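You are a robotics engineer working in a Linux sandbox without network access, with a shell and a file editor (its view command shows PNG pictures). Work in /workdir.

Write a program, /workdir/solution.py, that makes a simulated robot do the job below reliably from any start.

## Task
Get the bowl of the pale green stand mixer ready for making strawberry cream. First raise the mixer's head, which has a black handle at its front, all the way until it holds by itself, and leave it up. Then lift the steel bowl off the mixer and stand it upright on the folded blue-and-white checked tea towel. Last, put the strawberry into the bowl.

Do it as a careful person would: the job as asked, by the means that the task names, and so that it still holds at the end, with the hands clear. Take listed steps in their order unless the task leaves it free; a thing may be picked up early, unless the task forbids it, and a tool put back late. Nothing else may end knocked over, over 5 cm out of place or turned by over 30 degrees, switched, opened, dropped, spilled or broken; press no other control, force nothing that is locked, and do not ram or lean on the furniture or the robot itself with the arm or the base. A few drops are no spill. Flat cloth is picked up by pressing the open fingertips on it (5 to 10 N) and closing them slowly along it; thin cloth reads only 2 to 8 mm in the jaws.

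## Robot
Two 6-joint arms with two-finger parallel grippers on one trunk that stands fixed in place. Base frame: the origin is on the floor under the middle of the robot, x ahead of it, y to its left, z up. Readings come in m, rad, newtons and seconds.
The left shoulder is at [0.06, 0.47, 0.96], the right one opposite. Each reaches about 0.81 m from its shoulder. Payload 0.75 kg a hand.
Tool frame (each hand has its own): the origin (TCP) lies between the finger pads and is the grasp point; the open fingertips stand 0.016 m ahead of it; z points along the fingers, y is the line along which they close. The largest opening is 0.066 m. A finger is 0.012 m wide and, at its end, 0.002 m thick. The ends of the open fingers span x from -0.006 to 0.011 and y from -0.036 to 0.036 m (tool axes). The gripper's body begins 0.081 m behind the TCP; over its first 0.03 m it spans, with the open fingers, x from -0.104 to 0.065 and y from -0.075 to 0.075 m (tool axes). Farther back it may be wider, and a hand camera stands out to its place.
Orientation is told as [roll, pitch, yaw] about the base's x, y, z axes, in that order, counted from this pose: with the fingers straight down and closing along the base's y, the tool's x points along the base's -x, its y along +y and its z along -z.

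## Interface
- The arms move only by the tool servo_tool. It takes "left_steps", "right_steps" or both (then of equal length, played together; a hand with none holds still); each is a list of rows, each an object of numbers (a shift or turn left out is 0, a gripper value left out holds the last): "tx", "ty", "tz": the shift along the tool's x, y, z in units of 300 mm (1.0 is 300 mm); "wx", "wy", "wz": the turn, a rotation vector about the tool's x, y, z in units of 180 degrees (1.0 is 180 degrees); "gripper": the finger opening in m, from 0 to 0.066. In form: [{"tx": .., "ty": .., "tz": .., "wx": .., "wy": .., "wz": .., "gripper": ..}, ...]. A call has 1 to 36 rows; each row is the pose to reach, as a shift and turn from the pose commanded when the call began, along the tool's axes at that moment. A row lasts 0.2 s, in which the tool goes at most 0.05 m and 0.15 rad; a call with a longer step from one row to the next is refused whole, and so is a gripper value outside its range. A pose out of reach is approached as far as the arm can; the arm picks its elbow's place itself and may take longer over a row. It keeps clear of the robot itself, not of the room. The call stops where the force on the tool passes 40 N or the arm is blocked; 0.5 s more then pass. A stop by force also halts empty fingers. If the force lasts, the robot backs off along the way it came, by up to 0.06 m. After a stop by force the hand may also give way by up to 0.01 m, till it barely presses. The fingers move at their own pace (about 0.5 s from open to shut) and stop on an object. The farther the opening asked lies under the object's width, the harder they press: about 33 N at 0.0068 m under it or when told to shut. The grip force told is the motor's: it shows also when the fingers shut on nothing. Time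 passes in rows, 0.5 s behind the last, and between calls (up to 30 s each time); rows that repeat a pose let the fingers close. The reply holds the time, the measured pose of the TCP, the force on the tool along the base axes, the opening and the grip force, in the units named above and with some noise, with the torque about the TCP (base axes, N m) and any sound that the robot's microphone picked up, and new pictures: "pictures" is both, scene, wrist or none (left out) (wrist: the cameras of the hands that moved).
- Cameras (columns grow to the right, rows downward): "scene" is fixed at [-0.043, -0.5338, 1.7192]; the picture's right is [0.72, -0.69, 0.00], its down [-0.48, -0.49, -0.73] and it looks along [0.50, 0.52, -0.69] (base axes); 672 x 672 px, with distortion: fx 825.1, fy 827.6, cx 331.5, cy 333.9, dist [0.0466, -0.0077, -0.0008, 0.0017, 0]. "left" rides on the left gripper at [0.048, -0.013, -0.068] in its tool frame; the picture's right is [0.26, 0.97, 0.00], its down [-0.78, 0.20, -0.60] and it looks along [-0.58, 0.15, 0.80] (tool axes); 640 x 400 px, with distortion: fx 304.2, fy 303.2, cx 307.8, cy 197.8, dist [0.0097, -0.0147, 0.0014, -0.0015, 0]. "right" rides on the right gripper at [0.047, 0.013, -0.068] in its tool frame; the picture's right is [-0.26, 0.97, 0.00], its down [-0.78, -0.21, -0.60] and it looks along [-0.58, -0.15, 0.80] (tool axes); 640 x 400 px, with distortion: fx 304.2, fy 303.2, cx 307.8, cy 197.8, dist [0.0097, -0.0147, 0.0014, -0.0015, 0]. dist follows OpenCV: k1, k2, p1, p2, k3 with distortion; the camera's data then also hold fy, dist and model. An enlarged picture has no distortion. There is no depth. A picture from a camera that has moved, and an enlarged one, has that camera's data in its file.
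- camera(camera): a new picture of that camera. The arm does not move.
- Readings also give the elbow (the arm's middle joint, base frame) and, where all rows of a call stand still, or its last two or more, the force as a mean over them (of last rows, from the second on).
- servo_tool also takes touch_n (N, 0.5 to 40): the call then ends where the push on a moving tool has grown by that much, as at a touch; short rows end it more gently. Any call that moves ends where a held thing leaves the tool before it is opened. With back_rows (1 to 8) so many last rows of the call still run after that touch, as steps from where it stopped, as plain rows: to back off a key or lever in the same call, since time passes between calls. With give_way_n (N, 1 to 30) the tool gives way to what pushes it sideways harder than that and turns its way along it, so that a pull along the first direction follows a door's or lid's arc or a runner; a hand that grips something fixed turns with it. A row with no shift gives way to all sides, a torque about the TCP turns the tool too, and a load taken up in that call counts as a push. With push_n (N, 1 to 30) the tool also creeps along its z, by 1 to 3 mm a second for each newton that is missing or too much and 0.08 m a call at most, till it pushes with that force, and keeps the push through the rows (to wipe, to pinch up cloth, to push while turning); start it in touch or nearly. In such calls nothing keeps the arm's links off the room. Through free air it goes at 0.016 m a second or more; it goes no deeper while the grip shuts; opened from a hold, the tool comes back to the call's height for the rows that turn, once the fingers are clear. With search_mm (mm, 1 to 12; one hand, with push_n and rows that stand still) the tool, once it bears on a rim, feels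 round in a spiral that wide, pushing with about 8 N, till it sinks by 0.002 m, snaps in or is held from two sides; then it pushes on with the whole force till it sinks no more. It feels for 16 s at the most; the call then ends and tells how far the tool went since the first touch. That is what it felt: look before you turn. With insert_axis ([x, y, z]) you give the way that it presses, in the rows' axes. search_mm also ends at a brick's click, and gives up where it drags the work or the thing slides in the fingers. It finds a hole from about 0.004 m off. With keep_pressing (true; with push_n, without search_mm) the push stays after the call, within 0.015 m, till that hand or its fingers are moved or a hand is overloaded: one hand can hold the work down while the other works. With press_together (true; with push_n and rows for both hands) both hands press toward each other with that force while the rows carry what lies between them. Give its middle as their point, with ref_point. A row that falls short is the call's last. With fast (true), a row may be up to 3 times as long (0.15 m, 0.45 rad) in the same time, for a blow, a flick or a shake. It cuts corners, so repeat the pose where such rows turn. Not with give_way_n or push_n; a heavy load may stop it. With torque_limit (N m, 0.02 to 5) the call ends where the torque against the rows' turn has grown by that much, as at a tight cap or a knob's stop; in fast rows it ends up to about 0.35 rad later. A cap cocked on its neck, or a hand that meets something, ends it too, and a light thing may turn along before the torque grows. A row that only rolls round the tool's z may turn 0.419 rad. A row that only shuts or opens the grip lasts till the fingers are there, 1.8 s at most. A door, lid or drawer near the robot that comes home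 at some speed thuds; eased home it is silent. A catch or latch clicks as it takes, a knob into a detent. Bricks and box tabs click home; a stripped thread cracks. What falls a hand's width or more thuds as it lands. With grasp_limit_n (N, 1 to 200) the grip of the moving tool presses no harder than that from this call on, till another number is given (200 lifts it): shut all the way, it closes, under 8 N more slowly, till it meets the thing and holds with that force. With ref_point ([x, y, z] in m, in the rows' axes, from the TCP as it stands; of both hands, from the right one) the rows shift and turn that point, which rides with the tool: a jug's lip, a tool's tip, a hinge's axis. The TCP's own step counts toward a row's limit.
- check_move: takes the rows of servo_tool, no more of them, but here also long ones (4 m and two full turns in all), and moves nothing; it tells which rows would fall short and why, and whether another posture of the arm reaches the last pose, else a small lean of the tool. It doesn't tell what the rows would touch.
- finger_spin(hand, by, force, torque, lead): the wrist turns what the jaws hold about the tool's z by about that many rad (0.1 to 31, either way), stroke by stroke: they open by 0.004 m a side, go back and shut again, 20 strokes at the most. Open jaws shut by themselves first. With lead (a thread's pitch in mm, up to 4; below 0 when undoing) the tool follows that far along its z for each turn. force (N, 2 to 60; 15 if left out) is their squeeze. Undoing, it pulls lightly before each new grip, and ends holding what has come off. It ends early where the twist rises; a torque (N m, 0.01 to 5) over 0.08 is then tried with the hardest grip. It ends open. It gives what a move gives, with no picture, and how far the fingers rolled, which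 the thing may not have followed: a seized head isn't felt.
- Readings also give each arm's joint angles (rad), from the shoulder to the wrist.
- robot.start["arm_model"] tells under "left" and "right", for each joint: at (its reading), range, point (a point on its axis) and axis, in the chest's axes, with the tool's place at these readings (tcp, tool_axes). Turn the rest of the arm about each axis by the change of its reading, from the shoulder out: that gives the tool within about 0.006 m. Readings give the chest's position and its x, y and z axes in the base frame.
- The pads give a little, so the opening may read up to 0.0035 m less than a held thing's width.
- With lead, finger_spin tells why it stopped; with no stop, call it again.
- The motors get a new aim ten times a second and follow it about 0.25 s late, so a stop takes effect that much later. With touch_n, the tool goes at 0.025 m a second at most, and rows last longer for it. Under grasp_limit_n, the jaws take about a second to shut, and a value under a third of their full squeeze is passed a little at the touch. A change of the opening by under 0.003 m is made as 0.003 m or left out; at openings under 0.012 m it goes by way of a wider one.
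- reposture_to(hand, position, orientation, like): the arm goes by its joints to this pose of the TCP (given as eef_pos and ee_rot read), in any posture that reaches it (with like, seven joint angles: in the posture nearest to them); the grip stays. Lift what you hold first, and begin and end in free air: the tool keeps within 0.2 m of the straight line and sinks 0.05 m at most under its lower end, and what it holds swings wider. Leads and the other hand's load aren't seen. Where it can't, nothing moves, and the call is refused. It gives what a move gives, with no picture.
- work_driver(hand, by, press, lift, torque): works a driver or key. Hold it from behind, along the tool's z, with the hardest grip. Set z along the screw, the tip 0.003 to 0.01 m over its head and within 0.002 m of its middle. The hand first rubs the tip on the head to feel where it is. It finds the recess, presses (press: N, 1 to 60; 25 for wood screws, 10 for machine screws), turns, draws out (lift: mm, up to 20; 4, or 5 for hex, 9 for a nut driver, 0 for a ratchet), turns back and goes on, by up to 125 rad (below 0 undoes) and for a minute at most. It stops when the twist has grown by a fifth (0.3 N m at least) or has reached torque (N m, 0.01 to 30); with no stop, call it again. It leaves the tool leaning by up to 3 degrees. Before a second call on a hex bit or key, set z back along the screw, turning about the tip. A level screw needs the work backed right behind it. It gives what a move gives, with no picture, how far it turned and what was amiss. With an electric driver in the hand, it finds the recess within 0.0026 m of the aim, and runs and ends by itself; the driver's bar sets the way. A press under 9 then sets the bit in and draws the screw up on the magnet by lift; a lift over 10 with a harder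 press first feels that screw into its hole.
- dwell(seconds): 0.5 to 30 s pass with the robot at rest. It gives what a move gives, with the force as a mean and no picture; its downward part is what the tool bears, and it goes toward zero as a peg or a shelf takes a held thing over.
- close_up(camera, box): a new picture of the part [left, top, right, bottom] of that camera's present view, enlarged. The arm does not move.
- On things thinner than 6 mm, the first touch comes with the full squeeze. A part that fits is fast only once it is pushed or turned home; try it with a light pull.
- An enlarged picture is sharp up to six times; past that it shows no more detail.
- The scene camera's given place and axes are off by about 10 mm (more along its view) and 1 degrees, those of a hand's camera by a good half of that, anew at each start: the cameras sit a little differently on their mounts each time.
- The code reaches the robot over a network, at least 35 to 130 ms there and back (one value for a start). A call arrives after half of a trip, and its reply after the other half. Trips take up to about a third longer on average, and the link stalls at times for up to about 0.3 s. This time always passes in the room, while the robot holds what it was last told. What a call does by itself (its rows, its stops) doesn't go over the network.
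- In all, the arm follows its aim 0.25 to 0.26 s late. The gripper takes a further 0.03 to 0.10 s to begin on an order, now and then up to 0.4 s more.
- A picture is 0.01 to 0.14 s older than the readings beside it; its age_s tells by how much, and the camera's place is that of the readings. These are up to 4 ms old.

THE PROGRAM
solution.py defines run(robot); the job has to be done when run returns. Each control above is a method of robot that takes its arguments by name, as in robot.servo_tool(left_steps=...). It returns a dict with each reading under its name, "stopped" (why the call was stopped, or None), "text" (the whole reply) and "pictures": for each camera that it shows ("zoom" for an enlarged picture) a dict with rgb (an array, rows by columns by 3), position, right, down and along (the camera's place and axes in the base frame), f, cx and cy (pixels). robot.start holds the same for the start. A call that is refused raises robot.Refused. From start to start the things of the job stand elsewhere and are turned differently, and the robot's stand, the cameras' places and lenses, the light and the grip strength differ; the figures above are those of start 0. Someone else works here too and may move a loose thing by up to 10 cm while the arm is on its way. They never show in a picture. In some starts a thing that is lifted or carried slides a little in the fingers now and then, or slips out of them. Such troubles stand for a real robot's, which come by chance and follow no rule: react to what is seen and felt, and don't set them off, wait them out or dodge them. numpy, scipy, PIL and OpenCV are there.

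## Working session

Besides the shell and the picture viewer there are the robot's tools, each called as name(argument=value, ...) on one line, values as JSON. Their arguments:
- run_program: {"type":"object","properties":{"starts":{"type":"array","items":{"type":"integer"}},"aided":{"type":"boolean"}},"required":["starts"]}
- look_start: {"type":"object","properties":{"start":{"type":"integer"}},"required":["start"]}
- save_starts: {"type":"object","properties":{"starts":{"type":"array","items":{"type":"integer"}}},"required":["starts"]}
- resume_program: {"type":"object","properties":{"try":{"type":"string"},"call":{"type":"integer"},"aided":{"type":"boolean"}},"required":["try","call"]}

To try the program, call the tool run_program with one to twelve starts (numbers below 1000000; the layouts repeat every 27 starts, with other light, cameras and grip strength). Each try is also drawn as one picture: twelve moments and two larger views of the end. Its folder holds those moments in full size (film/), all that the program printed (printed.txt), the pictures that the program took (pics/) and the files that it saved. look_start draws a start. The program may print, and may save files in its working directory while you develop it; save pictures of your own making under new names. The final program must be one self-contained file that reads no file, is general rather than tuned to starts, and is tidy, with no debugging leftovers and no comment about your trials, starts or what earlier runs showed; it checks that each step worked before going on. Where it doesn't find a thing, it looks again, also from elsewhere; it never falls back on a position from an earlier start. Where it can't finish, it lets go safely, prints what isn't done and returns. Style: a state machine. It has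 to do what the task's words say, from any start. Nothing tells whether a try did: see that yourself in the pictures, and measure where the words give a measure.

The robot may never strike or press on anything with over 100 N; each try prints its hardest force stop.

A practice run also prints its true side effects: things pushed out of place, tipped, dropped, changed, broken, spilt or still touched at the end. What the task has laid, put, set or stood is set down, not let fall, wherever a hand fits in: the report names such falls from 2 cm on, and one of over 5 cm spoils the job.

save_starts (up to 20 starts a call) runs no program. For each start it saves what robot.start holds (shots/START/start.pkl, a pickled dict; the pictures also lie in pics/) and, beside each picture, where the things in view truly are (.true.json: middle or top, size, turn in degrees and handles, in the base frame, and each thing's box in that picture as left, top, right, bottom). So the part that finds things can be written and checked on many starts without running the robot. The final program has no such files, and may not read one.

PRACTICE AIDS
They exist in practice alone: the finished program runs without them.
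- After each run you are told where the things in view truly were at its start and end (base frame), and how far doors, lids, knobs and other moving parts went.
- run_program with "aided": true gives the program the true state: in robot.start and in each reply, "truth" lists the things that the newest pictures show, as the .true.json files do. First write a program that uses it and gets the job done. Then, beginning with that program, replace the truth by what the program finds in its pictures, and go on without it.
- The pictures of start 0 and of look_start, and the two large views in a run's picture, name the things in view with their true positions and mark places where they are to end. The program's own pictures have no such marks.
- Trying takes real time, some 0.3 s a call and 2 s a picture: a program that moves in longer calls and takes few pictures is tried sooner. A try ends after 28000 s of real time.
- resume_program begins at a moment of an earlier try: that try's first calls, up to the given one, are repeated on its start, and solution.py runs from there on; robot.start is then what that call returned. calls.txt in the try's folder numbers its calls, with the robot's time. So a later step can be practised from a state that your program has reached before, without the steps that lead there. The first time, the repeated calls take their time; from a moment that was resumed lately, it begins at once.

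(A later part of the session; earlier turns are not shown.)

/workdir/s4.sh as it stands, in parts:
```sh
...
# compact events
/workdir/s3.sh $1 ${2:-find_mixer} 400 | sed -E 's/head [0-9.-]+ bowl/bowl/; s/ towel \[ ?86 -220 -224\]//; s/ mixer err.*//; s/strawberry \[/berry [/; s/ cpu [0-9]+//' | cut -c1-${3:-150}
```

```bash
cd /workdir; d=$(ls -d runs/*_start68 | tail -1); echo $d; grep -v 'rows=1 ' $d/log.txt | sed -E 's/ towel \[[^]]*\]//; s/ strawberry \[[^]]*\]//; s/ g=[0-9.]+//; s/ mixer err.*//' | cut -c1-170
```

```text
runs/051_start68
== carry_bowl call 50 cpu 1 head 49.7 bowl [ 208   -4 -115] tilt 1 yaw 0 foot 0.788
   #51 t=146 r rows=9 F=[1.4, 0.2, -14.2] w=0.0097 p [214 -86 -37] q [ 0.56  0.68  1.23 -2.27 -0.48 -1.44]
   #52 t=147 r rows=5 F=[3.1, 0.9, 0.8] w=0.0097 p [215 -86 -40] q [ 0.57  0.68  1.25 -2.24 -0.46 -1.48]
   #53 t=149 r rows=5 F=[1.3, 1.6, -16.0] w=0.0097 p [215 -86 -39] q [ 0.57  0.68  1.24 -2.28 -0.48 -1.46]
   #54 t=150 r rows=3 F=[5.7, 3.8, -13.3] w=0.0097 p [214 -87 -37] q [ 0.57  0.68  1.24 -2.26 -0.48 -1.46]
* moved head 49.7 bowl [ 180   -4 -100] tilt 9 yaw -1 foot 0.783 nominal [184.   3. -16.] load [  2. -23.  -9. -11.   9. -26.]
   #55 t=152 r rows=10 F=[0.8, 0.1, -0.4] w=0.009 p [ 207 -171  -43] q [ 0.7   0.68  1.26 -2.25 -0.43 -1.47]
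   #56 t=154 r rows=5 F=[0.3, 1.6, -16.3] w=0.009 p [ 208 -170  -40] q [ 0.7   0.68  1.24 -2.27 -0.46 -1.46]
   #57 t=155 r rows=3 F=[5.3, 4.6, -13.3] w=0.009 p [ 206 -172  -36] q [ 0.7   0.68  1.24 -2.25 -0.45 -1.44]
   #58 t=156 r rows=3 F=[7.8, 9.1, -14.0] w=0.009 p [ 207 -173  -37] q [ 0.7   0.68  1.24 -2.26 -0.45 -1.45]
   #59 t=158 r rows=8 F=[5.5, 2.9, -12.9] w=0.009 p [ 209 -251  -33] q [ 0.83  0.68  1.23 -2.32 -0.43 -1.39]
   #60 t=160 r rows=5 F=[3.1, 1.8, 0.9] w=0.009 p [ 210 -256  -37] q [ 0.83  0.68  1.24 -2.27 -0.42 -1.42]
   #61 t=161 r rows=3 F=[-1.7, -2.1, -2.8] w=0.009 p [ 212 -256  -41] q [ 0.83  0.68  1.24 -2.31 -0.43 -1.39]
   #62 t=162 r rows=2 F=[-7.3, -4.4, -1.3] w=0.009 p [ 212 -258  -40] q [ 0.83  0.68  1.24 -2.28 -0.43 -1.41]
   #63 t=170 r rows=36 F=[-12.3, -13.5, -5.7] w=0.009 p [ 198 -277  -37] q [ 0.86  0.75  1.09 -2.45 -0.52 -1.23]
   #64 t=178 r rows=35 F=[0.9, 1.2, 1.2] w=0.009 p [ 181 -287  -36] q [ 0.87  0.83  0.94 -2.51 -0.57 -1.15]
   #65 t=185 r rows=36 F=[0.9, 0.0, 1.3] w=0.009 p [ 166 -293  -40] q [ 0.88  0.92  0.77 -2.59 -0.65 -1.05]
   #66 t=188 r rows=13 F=[-4.4, -6.6, -1.2] w=0.009 p [ 161 -296  -42] q [ 0.89  0.96  0.71 -2.61 -0.67 -1.03]
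* moved head 49.7 bowl [ 109 -223 -106] tilt 8 yaw 15 foot 0.781 nominal [ 107. -217.  -23.] load [ -1. -23. -13. -11.   7. -25.]
== aim_bowl call 66 cpu 1 head 49.7 bowl [ 109 -223 -106] tilt 8 yaw 15 foot 0.781
  look#67 scene True head:160/167 handle:40/40 foot:20/27 shift [-0.5 -1.2 -0.1] [ 0.  -0.  -0.1] |z| 0.5
* fit_bowl mid [ 105 -224 -103] foot [ 102 -232 -177] tilt 6.8
* find_towel None
   #68 t=192 r rows=11 F=[-2.1, -0.5, -15.4] w=0.009 p [ 177 -283  -59] q [ 0.85  0.96  0.71 -2.58 -0.81 -1.26]
* moved head 49.7 bowl [ 114 -212 -113] tilt 0 yaw 25 foot 0.792 nominal [ 111. -215.  -38.] load [  2. -30.   9.  -5.  22. -21.]
== stand_bowl call 68 cpu 2 head 49.7 bowl [ 114 -212 -113] tilt 0 yaw 25 foot 0.792
* let go head 49.7 bowl [ 110 -212 -139] tilt 2 yaw 25 foot 0.763
   #88 t=208 r rows=2 F=[1.6, 2.3, -0.3] w=0.0086 p [ 174 -283  -86] q [ 0.84  0.99  0.75 -2.5  -0.73 -1.33]
   #89 t=209 r rows=3 F=[-3.6, -3.4, -0.2] w=0.0357 p [ 173 -282  -85] q [ 0.84  0.99  0.75 -2.49 -0.73 -1.35]
   #90 t=217 r rows=36 F=[9.6, 12.0, -5.9] w=0.0357 p [ 194 -265  -59] q [ 0.82  0.88  0.85 -2.55 -0.81 -1.32]
   #91 t=225 r rows=36 F=[6.3, 5.7, 4.5] w=0.0357 p [ 203 -257  -55] q [ 0.8   0.82  0.99 -2.42 -0.72 -1.46]
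   #92 t=232 r rows=36 F=[1.0, 2.5, -7.5] w=0.0357 p [ 226 -238  -23] q [ 0.77  0.7   1.06 -2.49 -0.8  -1.41]
   #93 t=236 r rows=14 F=[16.9, 16.6, -2.5] w=0.0357 p [ 237 -225   -6] q [ 0.73  0.63  1.17 -2.38 -0.77 -1.52]
   #94 t=237 r rows=3 F=[17.9, 16.5, 0.0] w=0.0655 p [ 239 -226   -7] q [ 0.73  0.62  1.18 -2.38 -0.77 -1.53]
== check_head call 94 cpu 2 head 49.7 bowl [ 108 -211 -140] tilt 0 yaw 25 foot 0.767
  look#95 scene True rim:57/90 foot:24/29 shift [ 3.6 -1.6  0.7] [-0.1  0.   0.1] |z| 0.7
* find_head 48.9
== check_bowl call 95 cpu 2 head 49.7 bowl [ 108 -211 -140] tilt 0 yaw 25 foot 0.767
  look#96 scene True head:156/167 handle:40/40 foot:23/29 shift [-1.2 -0.2 -0. ] [ 0.   0.  -0.1] |z| 0.4
* fit_bowl mid [ 107 -214 -141] foot [ 108 -214 -216] tilt 0.4
* find_towel None
== grasp_bowl call 96 cpu 3 head 49.7 bowl [ 108 -211 -140] tilt 0 yaw 25 foot 0.767
* rim_grip left 240 10 1 0 [  82 -220  -66] 25
   #97 t=247 r rows=36 F=[13.3, 3.7, 6.2] w=0.0655 p [611 123 206] q [ 0.21 -0.16  1.49 -0.52  1.35 -0.37]
   #98 t=250 r rows=10 F=[10.4, 1.0, 7.8] w=0.0655 p [708  -6 179] q [ 0.   -0.33  1.59  0.03  1.92 -0.  ]
   #99 t=258 l rows=36 F=[0.3, 0.1, -8.1] w=0.0659 p [  85 -293  269] q [-0.53  0.18  0.99 -0.08  1.04 -1.69]
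   #100 t=265 l rows=36 F=[-12.6, 10.6, -11.0] w=0.0659 p [ 138 -223  277] q [-0.64  0.3   0.9  -0.1   0.8  -2.06]
   #101 t=272 l rows=30 F=[2.1, -2.3, 7.7] w=0.0659 p [ 191 -184  294] q [-0.73  0.4   0.8  -0.12  0.64 -2.33]
  look#102 left True head:98/119 handle:25/40 foot:2/13 rim:36/42 shift [-3.9 -5.6 -0.9] [-1.  -2.7  1. ] |z| 1.2
   #103 t=277 l rows=21 F=[-8.2, 5.9, -4.3] w=0.0659 p [ 124 -267  145] q [-0.64  0.42  0.87  0.01  1.3  -2.74]
  look#104 left True head:0/0 handle:0/0 foot:4/11 rim:76/84 shift [ 1.6  0.5 -3.2] [ 0.4 -0.5 -0.7] |z| 1.4
* rim_grip left 225 20 1 0 [  82 -220  -66] 25
   #105 t=286 l rows=36 F=[1.5, -2.9, 6.4] w=0.0659 p [ 118 -280   94] q [-0.65  0.41  1.04  0.09  1.24 -2.09]
   #106 t=289 l rows=16 F=[13.9, -10.4, 0.0] w=0.0659 p [ 103 -319   19] q [-0.66  0.37  1.33  0.25  1.14 -1.17]
  look#107 left True rim:41/43 foot:0/1 shift [ 1.8  1.1 -0.2] [ 0.2 -0.2 -0.2] |z| 1.3
   #108 t=291 l rows=6 F=[1.1, -1.4, 5.1] w=0.0659 p [  86 -314  -34] q [-0.63  0.44  1.39  0.27  1.02 -1.17]
   #109 t=293 l rows=3 F=[-12.9, 8.1, -2.5] w=0.0359 p [  86 -315  -39] q [-0.63  0.45  1.39  0.26  1.03 -1.16]
   #110 t=295 l rows=7 F=[-0.3, -0.8, 5.5] w=0.0359 p [  67 -303  -96] q [-0.6   0.56  1.4   0.28  0.89 -1.18]
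   #111 t=296 l rows=3 F=[-4.6, 3.5, 3.0] w=0.005 p [  67 -304 -101] q [-0.6   0.57  1.4   0.28  0.89 -1.16]
== carry_bowl call 111 cpu 5 head 49.7 bowl [ 111 -211 -137] tilt 5 yaw 24 foot 0.759
   #112 t=298 l rows=7 F=[2.8, -2.3, -16.0] w=0.005 p [  65 -300  -71] q [-0.59  0.52  1.38  0.26  0.91 -1.15]
* moved head 49.7 bowl [ 109 -206 -103] tilt 6 yaw 24 foot 0.788 nominal [ 106. -214.  -40.] load [ -1. -19.  -3.  -2.  -9. -16.]
   #113 t=300 l rows=6 F=[1.3, -1.8, 1.4] w=0.005 p [  43 -305  -75] q [-0.54  0.53  1.39  0.24  0.89 -1.09]
* moved head 49.7 bowl [  87 -211 -106] tilt 7 yaw 24 foot 0.784 nominal [  84. -218.  -44.] load [ -1. -18.  -2.   5.  -5. -23.]
== aim_bowl call 113 cpu 5 head 49.7 bowl [  87 -211 -106] tilt 7 yaw 24 foot 0.784
  look#114 scene True head:153/167 handle:40/40 foot:20/28 shift [-1.1  0.2  0.1] [ 0.   0.  -0.1] |z| 0.3
* fit_bowl mid [  85 -212 -106] foot [  89 -204 -181] tilt 6.9
* find_towel None
   #115 t=305 l rows=20 F=[2.7, -1.0, 0.6] w=0.005 p [  42 -310  -73] q [-0.57  0.57  1.32  0.32  1.03 -1.11]
* moved head 49.7 bowl [  84 -220 -119] tilt 1 yaw 23 foot 0.787 nominal [  82. -221.  -42.] load [ -0. -18.  -2.  -2.  -4. -20.]
== stand_bowl call 115 cpu 6 head 49.7 bowl [  84 -220 -119] tilt 1 yaw 23 foot 0.787
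* let go head 49.7 bowl [  83 -218 -140] tilt 0 yaw 24 foot 0.766
   #126 t=313 l rows=2 F=[-7.5, 4.3, -4.9] w=0.0048 p [  41 -310  -97] q [-0.57  0.59  1.35  0.34  0.96 -1.12]
   #127 t=315 l rows=3 F=[-3.3, 2.1, -3.4] w=0.0357 p [  40 -309  -96] q [-0.57  0.59  1.35  0.33  0.96 -1.12]
   #128 t=318 l rows=14 F=[1.0, -0.2, -8.6] w=0.0357 p [  81 -319   13] q [-0.65  0.44  1.23  0.31  1.24 -1.1 ]
   #129 t=319 l rows=3 F=[-0.2, 0.0, -7.9] w=0.0657 p [  83 -318   16] q [-0.65  0.44  1.22  0.3   1.25 -1.1 ]
== check_head call 129 cpu 6 head 49.7 bowl [  83 -219 -140] tilt 0 yaw 23 foot 0.767
  look#130 scene True rim:60/63 foot:18/25 shift [-0.5  0.6  0. ] [ 0. -0. -0.] |z| 0.3
* find_head 49.1
== check_bowl call 130 cpu 7 head 49.7 bowl [  83 -219 -140] tilt 0 yaw 23 foot 0.767
  look#131 scene True head:157/167 handle:40/40 foot:19/25 shift [-0.9  0.1  0.1] [ 0. -0. -0.] |z| 0.2
* fit_bowl mid [  82 -221 -141] foot [  82 -221 -216] tilt 0.3
* find_towel None
== check_berry call 131 cpu 7 head 49.7 bowl [  83 -219 -140] tilt 0 yaw 23 foot 0.767
```

```bash
cd /workdir/dev; ls; wc -l *.py | tail -40; cat build.sh
```

```text
a_base.py
an10.py
an5.py
an5b.py
an8.py
an9.py
b_shapes.py
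build.sh
c_view.py
col.py
d_arm.py
e1.py
e2.py
e3.py
e4.py
e5.py
e_world.py
ed.py
f_plan.py
fit2.pkl
fit2.py
fit3.py
fit_head.py
g_job.py
geo.py
grid.py
head0.pkl
kin.py
mk.sh
old
ov.py
p1.py
p2.py
p3.py
p4.py
p5.py
p6.py
p7.py
t1.py
t10.py
t11.py
t12.py
t13.py
t14.py
t15.py
t16.py
t17.py
t18.py
t19.py
t2.py
t20.py
t21.py
t22.py
t3.py
t4.py
t5.py
t6.py
t7.py
t8.py
t9.py
util.py
vis.py
x0.py
x1.py
x10.py
x11.py
x12.py
x13.py
x14.py
x15.py
x16.py
x2.py
x3.py
x4.py
x5.py
x6.py
x7.py
x8.py
x9.py
z_dev.py
    15 t12.py
    12 t13.py
    19 t14.py
    53 t15.py
     5 t16.py
     5 t17.py
    11 t18.py
     8 t19.py
    10 t2.py
    17 t20.py
    27 t21.py
    19 t22.py
    10 t3.py
    14 t4.py
     6 t5.py
     7 t6.py
    12 t7.py
    15 t8.py
    14 t9.py
    30 util.py
    42 vis.py
     1 x0.py
    14 x1.py
    12 x10.py
     1 x11.py
    10 x12.py
    12 x13.py
     8 x14.py
    14 x15.py
     1 x16.py
    19 x2.py
    11 x3.py
    29 x4.py
    30 x5.py
    14 x6.py
    15 x7.py
     6 x8.py
    25 x9.py
   130 z_dev.py
  3369 total
#!/bin/bash
# build.sh [final] | build.sh dev [extra.py] [state.pkl first_state]
cd /workdir/dev
cat a_base.py b_shapes.py c_view.py d_arm.py e_world.py f_plan.py g_job.py > ../solution.py
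if [ "$1" = dev ]; then cat z_dev.py >> ../solution.py; [ -n "$2" ] && [ "$2" != - ] && cat $2 >> ../solution.py
 if [ -n "$3" ]; then echo "RESUME='$(base64 -w0 $3)'; FIRST='$4'" >> ../solution.py; fi; fi
python -m py_compile ../solution.py
```

```bash
cd /workdir/dev; cat a_base.py b_shapes.py
```

```text
import contextlib
import copy
import itertools

import cv2
import numpy as np
from scipy.optimize import least_squares
from scipy.spatial import ConvexHull
from scipy.spatial.transform import Rotation

# ---------------------------------------------------------------- choosing


def first_found(results):
    return next((result for result in results if result is not None), None)


def by_cost(options):
    """Options sorted by their first item."""
    return sorted(options, key=lambda option: option[0])


def cheapest(options):
    """The option whose first item is least, or None."""
    return min(options, key=lambda option: option[0], default=None)


# ---------------------------------------------------------------- geometry

UP = np.array([0.0, 0.0, 1.0])
FLAT = np.array([1.0, 1.0, 0.0])
DEG = np.pi / 180
norm, inv = np.linalg.norm, np.linalg.inv


def unit(v):
    return np.asarray(v, float) / norm(v)


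def turn(vector):
    """Rotation matrix of a rotation vector."""
    return cv2.Rodrigues(np.asarray(vector, float))[0]


def turn_vector(matrix):
    return cv2.Rodrigues(np.ascontiguousarray(matrix))[0].ravel()


def about_y(a):
    return np.array([[np.cos(a), 0, np.sin(a)], [0, 1, 0], [-np.sin(a), 0, np.cos(a)]])


def about_z(a):
    return np.array([[np.cos(a), -np.sin(a), 0], [np.sin(a), np.cos(a), 0], [0, 0, 1]])


def heading(a):
    return np.array([np.cos(a), np.sin(a), 0.0])


def azimuth(v):
    return np.arctan2(v[1], v[0])


def tool_axes(pointing, closing):
    """Tool orientation with the fingers along `pointing`, closing as near `closing` as possible."""
    z = unit(pointing)
    y = unit(closing - z * (z @ closing))
    return np.column_stack([np.cross(y, z), y, z])


def pose(position=(0, 0, 0), axes=np.eye(3)):
    matrix = np.eye(4)
    matrix[:3, :3], matrix[:3, 3] = axes, position
    return matrix


def placed(matrix, points):
    return np.asarray(points) @ matrix[:3, :3].T + matrix[:3, 3]


def shifted(matrix, shift):
    return pose(matrix[:3, 3] + shift, matrix[:3, :3])


def nudged(matrix, x):
    """A pose shifted by x[:3] and turned by x[3:] about its own origin."""
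    return pose(matrix[:3, 3] + x[:3], turn(x[3:]) @ matrix[:3, :3])


def gap(a, b):
    """The nudge that takes pose a to pose b."""
    return np.r_[b[:3, 3] - a[:3, 3], turn_vector(b[:3, :3] @ a[:3, :3].T)]


def mirrored(points):
    return np.vstack([points, np.array(points) * [1, -1, 1]])


def ring(radius, z, count=32):
    return np.array([heading(a) * radius + UP * z for a in np.arange(count) * 2 * np.pi / count])


def lattice(xs, ys, zs, pitch):
    ticks = [np.linspace(a, b, int(np.ceil((b - a) / pitch)) + 1) for a, b in (xs, ys, zs)]
    return np.array(np.meshgrid(*ticks)).reshape(3, -1).T


class Solid:
    """The convex hull of some points."""

    def __init__(self, points):
        self.points = np.asarray(points, float)
        self.hull = ConvexHull(self.points)
        self.planes = np.unique(self.hull.equations.round(6), axis=0)

    def distance(self, points):
        """A lower bound of each point's distance; negative inside."""
        return (points @ self.planes[:, :3].T + self.planes[:, 3]).max(-1)

    def hides(self, eye, points, margin=0.0):
        """Whether the solid, grown by margin, lies between the eye and each point."""
        start = self.planes[:, :3] @ eye + self.planes[:, 3] - margin
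        slope = (points - eye) @ self.planes[:, :3].T
        t = -start / np.where(np.abs(slope) < 1e-9, 1e-9, slope)
        enter = np.where(slope < 0, t, 0).max(1)
        leave = np.where(slope >= 0, t, 1).min(1)
        return enter < leave

    def outline(self, eye, pitch):
        """Points of the silhouette, with its direction and the outward normal at each."""
        faces = self.hull.equations
        seen = faces[:, :3] @ eye + faces[:, 3] > 0
        rows = []
        for face, corner in zip(*np.nonzero(seen[:, None] & ~seen[self.hull.neighbors])):
            a, b = self.points[np.delete(self.hull.simplices[face], corner)]
            outward = faces[face, :3] + faces[self.hull.neighbors[face, corner], :3]
            count = max(1, round(norm(b - a) / pitch))
            rows += [(a + (b - a) * (k + 0.5) / count, unit(b - a), outward) for k in range(count)]
        return np.array(rows).reshape(-1, 3, 3)


def tube_outline(path, radius, eye, pitch):
    """Like Solid.outline, for a round rod bent along a path."""
    rows = []
    for a, b in zip(path[:-1], path[1:]):
        count = max(1, round(norm(b - a) / pitch))
        for k in range(count):
            middle = a + (b - a) * (k + 0.5) / count
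            across = unit(np.cross(b - a, middle - eye))
            rows += [(middle + s * radius * across, unit(b - a), s * across) for s in (1, -1)]
    return np.array(rows)


def circle_outline(middle, radius):
    """Like Solid.outline, for a circle round the z axis of a pose."""
    outward = ring(1.0, 0.0, 90) @ middle[:3, :3].T
    return np.stack([middle[:3, 3] + radius * outward, np.cross(middle[:3, 2], outward), outward], 1)


# ---------------------------------------------------------------- shapes (m)
# All work is laid out in the mixer's frame: origin on the head's hinge, x toward the handle, z up.

HEAD = mirrored([
    (-0.0307, 0.046, 0.028), (-0.026, 0.0523, 0.029), (-0.0334, 0.0584, 0.1), (-0.0335, 0.042, 0.114),
    (0.001, 0.0544, -0.003), (0.005, 0.0622, 0.0006), (-0.005, 0.0625, 0.109), (-0.021, 0.0565, 0.1156),
    (0.225, 0.0543, 0.116), (0.219, 0.062, 0.111), (0.25, 0.0555, -0.0037), (0.251, 0.0639, 0.002),
    (0.2665, 0.059, 0.075), (0.269, 0.04, -0.0032), (0.2703, 0.0562, 0.0033), (0.2744, 0.0488, 0.0768)])
HANDLE = np.array([(x, y, 0.056) for x, y in (
    (0.277, -0.034), (0.293, -0.034), (0.299, -0.0315), (0.3015, -0.0255),
    (0.3015, 0.0255), (0.299, 0.0315), (0.293, 0.034), (0.277, 0.034))])
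HANDLE_RADIUS = 0.005
HEAD_TRAVEL = 50 * DEG
BEATER = mirrored([(x, y, z) for x in (0.2, 0.21)
                   for y, z in ((0.026, -0.17), (0.055, -0.125), (0.06, -0.065), (0.01, -0.04))])
HUB = np.vstack([ring(0.048, z, 12) for z in (0, -0.024)]) + [0.205, 0, 0]
COLUMN = mirrored([(x, 0.055, z) for x in (-0.035, 0.08) for z in (-0.2, 0)])
FOOT = mirrored([(x, y - inset, z) for z, inset in ((-0.233, 0.006), (-0.215, 0), (-0.197, 0.011))
                 for x, y in ((-0.038 + inset, 0.095), (-0.008, 0.124), (0.282, 0.124), (0.312 - inset, 0.095))])
TABLE, FOOT_TOP, SEAT_TOP, SEAT_RADIUS = -0.233, -0.197, -0.192, 0.05
USUAL_TABLE_HEIGHT = 0.75
ROUND_MIXER = np.array([(0.3, -0.22, TABLE), (0.45, 0, TABLE), (0.05, -0.25, TABLE), (0.25, 0.25, TABLE)])

# The bowl is placed by the middle of its rim; its wall is given as (radius, height).
SEAT = np.array([0.205, 0.0, -0.042])
BOWL_WALL = np.array([(0.1, 0), (0.0985, -0.045), (0.09, -0.085), (0.072, -0.117), (0.047, -0.14), (0, -0.14)])
BOWL = np.vstack([ring(r, z, 20) for r, z in BOWL_WALL[:-1]] + [ring(0.055, -0.15, 12)])
BOWL_HANDLE = np.array([(0, y, z) for y in (0.11, 0.125, 0.137) for z in (-0.015, -0.05, -0.085)])
BOWL_RADIUS, BOWL_HEIGHT, BOWL_DEPTH = 0.0985, 0.15, 0.14
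BOWL_MIDDLE, BOWL_FOOT, BOWL_TIPPED = -UP * BOWL_HEIGHT / 2, -UP * BOWL_HEIGHT, 44 * DEG
TOWEL_SIDE, TOWEL_HEIGHT = 0.158, 0.017
TOWEL = lattice((-TOWEL_SIDE / 2, TOWEL_SIDE / 2), (-TOWEL_SIDE / 2, TOWEL_SIDE / 2), (0.005, 0.01), 1)
BERRY_RADIUS, BERRY_HEIGHT, BERRY_AREA = 0.017, 0.036, 0.000846
HELD_BERRY = np.vstack([ring(0.02, z, 12) for z in (-0.012, 0.02)])

# The hand in its tool frame: rail, both cameras and the wrist motor; then one shut finger, and its outline.
HAND_BOXES = (((-0.019, 0.019), (-0.075, 0.075), (-0.095, -0.07)), ((0.041, 0.064), (-0.024, 0.024), (-0.09, -0.068)),
              ((-0.112, -0.036), (-0.021, 0.021), (-0.133, -0.095)), ((-0.036, 0.02), (-0.025, 0.025), (-0.22, -0.095)))
HAND_BODY, FINE_HAND_BODY = (np.vstack([lattice(*box, pitch) for box in HAND_BOXES]) for pitch in (0.026, 0.013))
FINGER = np.array([(x, y, z) for z, xs, ys in (
    (0.016, (-0.003, 0.009), (0, 0.002)), (0, (-0.009, 0.013), (0.0015, 0.009)),
    (-0.015, (-0.015, 0.016), (0.003, 0.016)), (-0.03, (-0.022, 0.02), (0.0045, 0.023)),
    (-0.045, (-0.027, 0.028), (0.006, 0.026)), (-0.06, (-0.02, 0.02), (0.007, 0.026))) for x in xs for y in ys])
FINGER_WEDGE = np.array([
    (-0.0013, 0, 0.016), (0.0084, 0, 0.016), (-0.003, 0.002, 0.016), (0.0084, 0.0016, 0.016),
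    (-0.0279, 0.0069, -0.06), (0.025, 0.0302, -0.06), (-0.0142, 0.0369, -0.06), (0.0234, 0.0346, -0.06)])
OPEN = 0.066


def fingers(opening, shape=FINGER):
    """The two fingers' points, one row of them for each finger."""
    return mirrored(shape + [0, opening / 2, 0]).reshape(2, -1, 3)
```

```bash
cd /workdir/dev; cat c_view.py
```

```text
# ---------------------------------------------------------------- pictures


def camera_pose(picture):
    return pose(picture["position"], np.column_stack([picture[k] for k in ("right", "down", "along")]))


class View:
    """A picture seen from a camera pose, with the pixels marked that the robot's own parts hide."""

    def __init__(self, picture, camera, occluders=()):
        self.camera, self.eye = camera, camera[:3, 3]
        self.focal = np.array([picture["f"], picture.get("fy", picture["f"])])
        self.centre = np.array([picture["cx"], picture["cy"]])
        self.distortion = np.array(picture.get("dist", np.zeros(5)), float)
        r, g, b = cv2.split(cv2.GaussianBlur(np.asarray(picture["rgb"], np.float32), (0, 0), 0.7))
        self.maps = {"green": 8 * (g - 0.77 * r - 0.23 * b) / (g + 25), "dark": -np.sqrt(g) / 4,
                     "blue": 1.5 * np.log((b + 20) / (r + 20)), "red": np.log((r + 15) / (np.maximum(g, b) + 15))}
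        self.gradients = {}
        self.hidden = np.zeros(g.shape, np.uint8)
        for points in occluders:
            points = points[(points - self.eye) @ camera[:3, 2] > 0.004]
            if len(points) > 2:
                cv2.fillConvexPoly(self.hidden, cv2.convexHull(self.project(points).astype(np.int32)), 1)
        self.hidden = cv2.dilate(self.hidden, np.ones((9, 9)))

    def seen_from(self, camera):
        other = copy.copy(self)
        other.camera, other.eye = camera, camera[:3, 3]
        return other

    def moved(self, x, centre):
        """The same picture, its camera shifted by x[:3] and turned by x[3:] about a centre."""
        return self.seen_from(nudged(pose(centre), x) @ shifted(self.camera, -centre))

    def project(self, points):
        local = (np.asarray(points) - self.eye) @ self.camera[:3, :3]
        x, y = np.moveaxis(local[..., :2] / np.maximum(local[..., 2:], 1e-3), -1, 0)
        k1, k2, p1, p2 = self.distortion[:4]
        r = x * x + y * y
        bent = np.stack([x * (k1 * r + k2 * r * r) + 2 * p1 * x * y + p2 * (r + 2 * x * x),
                         y * (k1 * r + k2 * r * r) + 2 * p2 * x * y + p1 * (r + 2 * y * y)], -1)
        return (np.stack([x, y], -1) + bent * (r < 2.5)[..., None]) * self.focal + self.centre

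    def rays(self, pixels):
        matrix = np.array([[self.focal[0], 0, self.centre[0]], [0, self.focal[1], self.centre[1]], [0, 0, 1]])
        flat = cv2.undistortPoints(np.asarray(pixels, float).reshape(-1, 1, 2), matrix, self.distortion)
        rays = np.insert(flat.reshape(-1, 2), 2, 1.0, axis=1) @ self.camera[:3, :3].T
        return rays / norm(rays, axis=1, keepdims=True)

    def at_height(self, pixels, z):
        rays = self.rays(pixels)
        return self.eye + rays * ((z - self.eye[2]) / np.minimum(rays[:, 2], -1e-3))[:, None]

    def shows(self, points, border=0):
        """Whether each point falls inside the picture and beside the fingers, or within a border of it."""
        u, v = self.project(points).T
        height, width = self.hidden.shape
        inside = (np.minimum(u, v) > 3 - border) & (u < width - 4 + border) & (v < height - 4 + border)
        hidden = self.hidden[np.clip(v, 0, height - 1).astype(int), np.clip(u, 0, width - 1).astype(int)]
        return inside & ((points - self.eye) @ self.camera[:3, 2] > 0.015) & ((hidden == 0) | (border > 0))

    def normals(self, rows):
        """An outline's outward normals in the picture."""
        pixels = self.project(rows[:, 0])
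        along, outward = (self.project(rows[:, 0] + 1e-4 * rows[:, k]) - pixels for k in (1, 2))
        normals = along[:, ::-1] * [1, -1]
        return normals * (np.where((outward * normals).sum(1) < 0, -1, 1) / (norm(normals, axis=1) + 1e-12))[:, None]

    def gradient(self, name, blur):
        """A map's blurred gradient, scaled so that an edge gives its contrast. Hidden pixels are left out."""
        if (name, blur) not in self.gradients:
            seen = cv2.erode(1 - self.hidden, np.ones((3, 3))).astype(np.float32)
            self.gradients[name, blur] = [
                cv2.GaussianBlur(cv2.Sobel(self.maps[name], -1, dx, 1 - dx) * seen, (0, 0), blur) * blur * 0.31
                for dx in (1, 0)]
        return self.gradients[name, blur]

    def edge_score(self, cue, pixels, normals, blur):
        """How well an outline lies on edges, for many placings of it (pixels: points, 2, placings).

        The cue names the map that is higher inside the outline; "any" takes a step in either direction.
        """
        u, v = pixels[:, 0].astype(np.float32), pixels[:, 1].astype(np.float32)

        def step(name):
            gx, gy = (cv2.remap(g, u, v, cv2.INTER_LINEAR) for g in self.gradient(name, blur))
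            return -gx * normals[:, :1] - gy * normals[:, 1:]

        contrast = np.hypot(step("dark"), step("blue")) if cue == "any" else np.maximum(step(cue), 0)
        hidden = cv2.remap(self.hidden, u, v, cv2.INTER_NEAREST, borderValue=1)
        return np.where(hidden, 0.3, firmness(0.6 * contrast)).sum(0)

    def edge_contrast(self, cue, pixels, normals, reach):
        """Contrast of an edge on each normal, for offsets from -reach to reach in half pixels."""
        half = 3 if cue == "any" else 5
        offsets = np.arange(-2 * reach - half, 2 * reach + half + 1) / 2
        u, v = np.moveaxis(pixels[:, None] + normals[:, None] * offsets[:, None], -1, 0).astype(np.float32)
        kernel = np.r_[1:half + 1, 0, -half:0][None] / (half * (half + 1) / 2)

        def step(name):
            line = cv2.remap(self.maps[name], u, v, cv2.INTER_LINEAR, borderMode=cv2.BORDER_REPLICATE)
            return cv2.filter2D(line, -1, kernel)[:, half:-half]

        contrast = 2 * np.hypot(step("dark"), step("blue")) if cue == "any" else np.maximum(step(cue), 0)
        return contrast * (cv2.remap(self.hidden, u, v, cv2.INTER_NEAREST, borderValue=1)[:, half:-half] == 0)


def firmness(contrast):
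    """How surely a step of that contrast is an edge, from 0 to 1."""
    return contrast * contrast / (contrast * contrast + 0.09)


class Fit:
    """Moves a view's camera so that known outlines fall on the picture's edges.

    outlines(view) gives {name: (cue, rows of point, direction, outward)}. The camera may move by
    spread @ z, z being about unit size, with turns taken about centre. Afterwards x is that move, view the
    moved view and found[name] the number of outline points that lie on an edge, out of tried[name].
    """

    def __init__(self, view, outlines, spread, centre):
        self.start, self.outlines, self.spread, self.centre = view, outlines, spread, centre
        self.z = np.zeros(spread.shape[1])
        self.knowledge = np.zeros((len(self.z), len(self.z)))
        self.found, self.tried = {}, {}
        chance = np.random.default_rng(0)
        reach = 130
        while reach > 9:
            reach = 0.4 * self.search(reach, chance)
        for reach in (6, 4, 3, 3):
            self.refine(reach)
        self.x = spread @ self.z
        self.view = view.moved(self.x, centre)

    def linearise(self, border):
        """For each outline: its name, cue, pixels, their outward normals and how z shifts them."""
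        view = self.start.moved(self.spread @ self.z, self.centre)
        others = [self.start.moved(self.spread @ (self.z + d), self.centre) for d in np.eye(len(self.z)) * 1e-3]
        parts = []
        for name, (cue, rows) in self.outlines(view).items():
            self.found[name] = self.tried[name] = 0
            rows = rows[view.shows(rows[:, 0], border)]
            if len(rows):
                points = rows[:, 0]
                pixels = view.project(points)
                shifts = np.stack([(v.project(points) - pixels) * 1e3 for v in others], -1)
                parts.append((name, cue, pixels, view.normals(rows), shifts))
        return parts

    def search(self, reach, chance):
        """Coarse step: samples camera moves and narrows in on those that put most outline on edges."""
        parts = self.linearise(int(reach / 2))
        if not parts:
            return 0
        shifts = np.vstack([part[4] for part in parts])
        moment = np.einsum("nak,nal->kl", shifts, shifts) / len(shifts)
        reach = min(reach, 3 * np.sqrt(np.linalg.eigvalsh(moment)[-1]))
        blur = max(1.5, reach / 10)
        mean = np.zeros(len(self.z))
        cover = inv(0.5 * np.eye(len(mean)) + moment / (0.6 * reach) ** 2)
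        for count in (2500, 800, 500, 500):
            steps = np.vstack([mean, chance.multivariate_normal(mean, cover, count)])
            score = sum(self.start.edge_score(cue, pixels[..., None] + shift @ steps.T, normals, blur)
                        for _, cue, pixels, normals, shift in parts)
            best = steps[np.argsort(0.004 * ((steps + self.z) ** 2).sum(1) - score / len(shifts))[:20]]
            mean, cover = best[0], np.atleast_2d(np.cov(best.T)) + 0.05 * cover
        self.z = self.z + mean
        return reach

    def refine(self, reach):
        """Fine step: robust least squares on the nearest edges."""
        parts = self.linearise(0)
        if not parts:
            return
        names = np.concatenate([[part[0]] * len(part[2]) for part in parts])
        contrast = np.vstack([self.start.edge_contrast(cue, pixels, normals, reach)
                              for _, cue, pixels, normals, _ in parts])
        slope = np.vstack([np.einsum("na,nak->nk", normals, shifts) for *_, normals, shifts in parts])
        offsets = np.arange(-2 * reach, 2 * reach + 1) / 2
        peak = contrast.max(1)
        near = np.abs(offsets - offsets[(contrast * (1 - 0.04 * np.abs(offsets))).argmax(1)][:, None]) <= 2
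        weight = near * np.maximum(contrast - 0.6 * peak[:, None], 0) + 1e-9
        miss, sure = weight @ offsets / weight.sum(1), firmness(peak)
        step = np.zeros(len(self.z))
        for _ in range(4):
            trust = 0.06 * sure * (sure > 0.3) / (1 + ((miss - slope @ step) / (reach / 3)) ** 2)
            self.knowledge = slope.T @ (slope * trust[:, None])
            step = np.linalg.solve(self.knowledge + np.eye(len(step)), slope.T @ (trust * miss) - self.z)
        self.z = self.z + step
        on_edge = (sure > 0.4) & (np.abs(miss - slope @ step) < 1.8)
        for name in self.found:
            self.found[name], self.tried[name] = int(on_edge[names == name].sum()), int((names == name).sum())

    def carry(self, thing):
        """Where a thing is if it has moved, and not the camera."""
        return self.start.camera @ inv(self.view.camera) @ thing

    def holds(self, name, least, share=0.5):
        """Whether enough of an outline, or with None of all of them, lies on edges."""
        names = [n for n in self.found if name in (n, None)]
        return sum(self.found[n] for n in names) >= max(least, share * sum(self.tried[n] for n in names))
```

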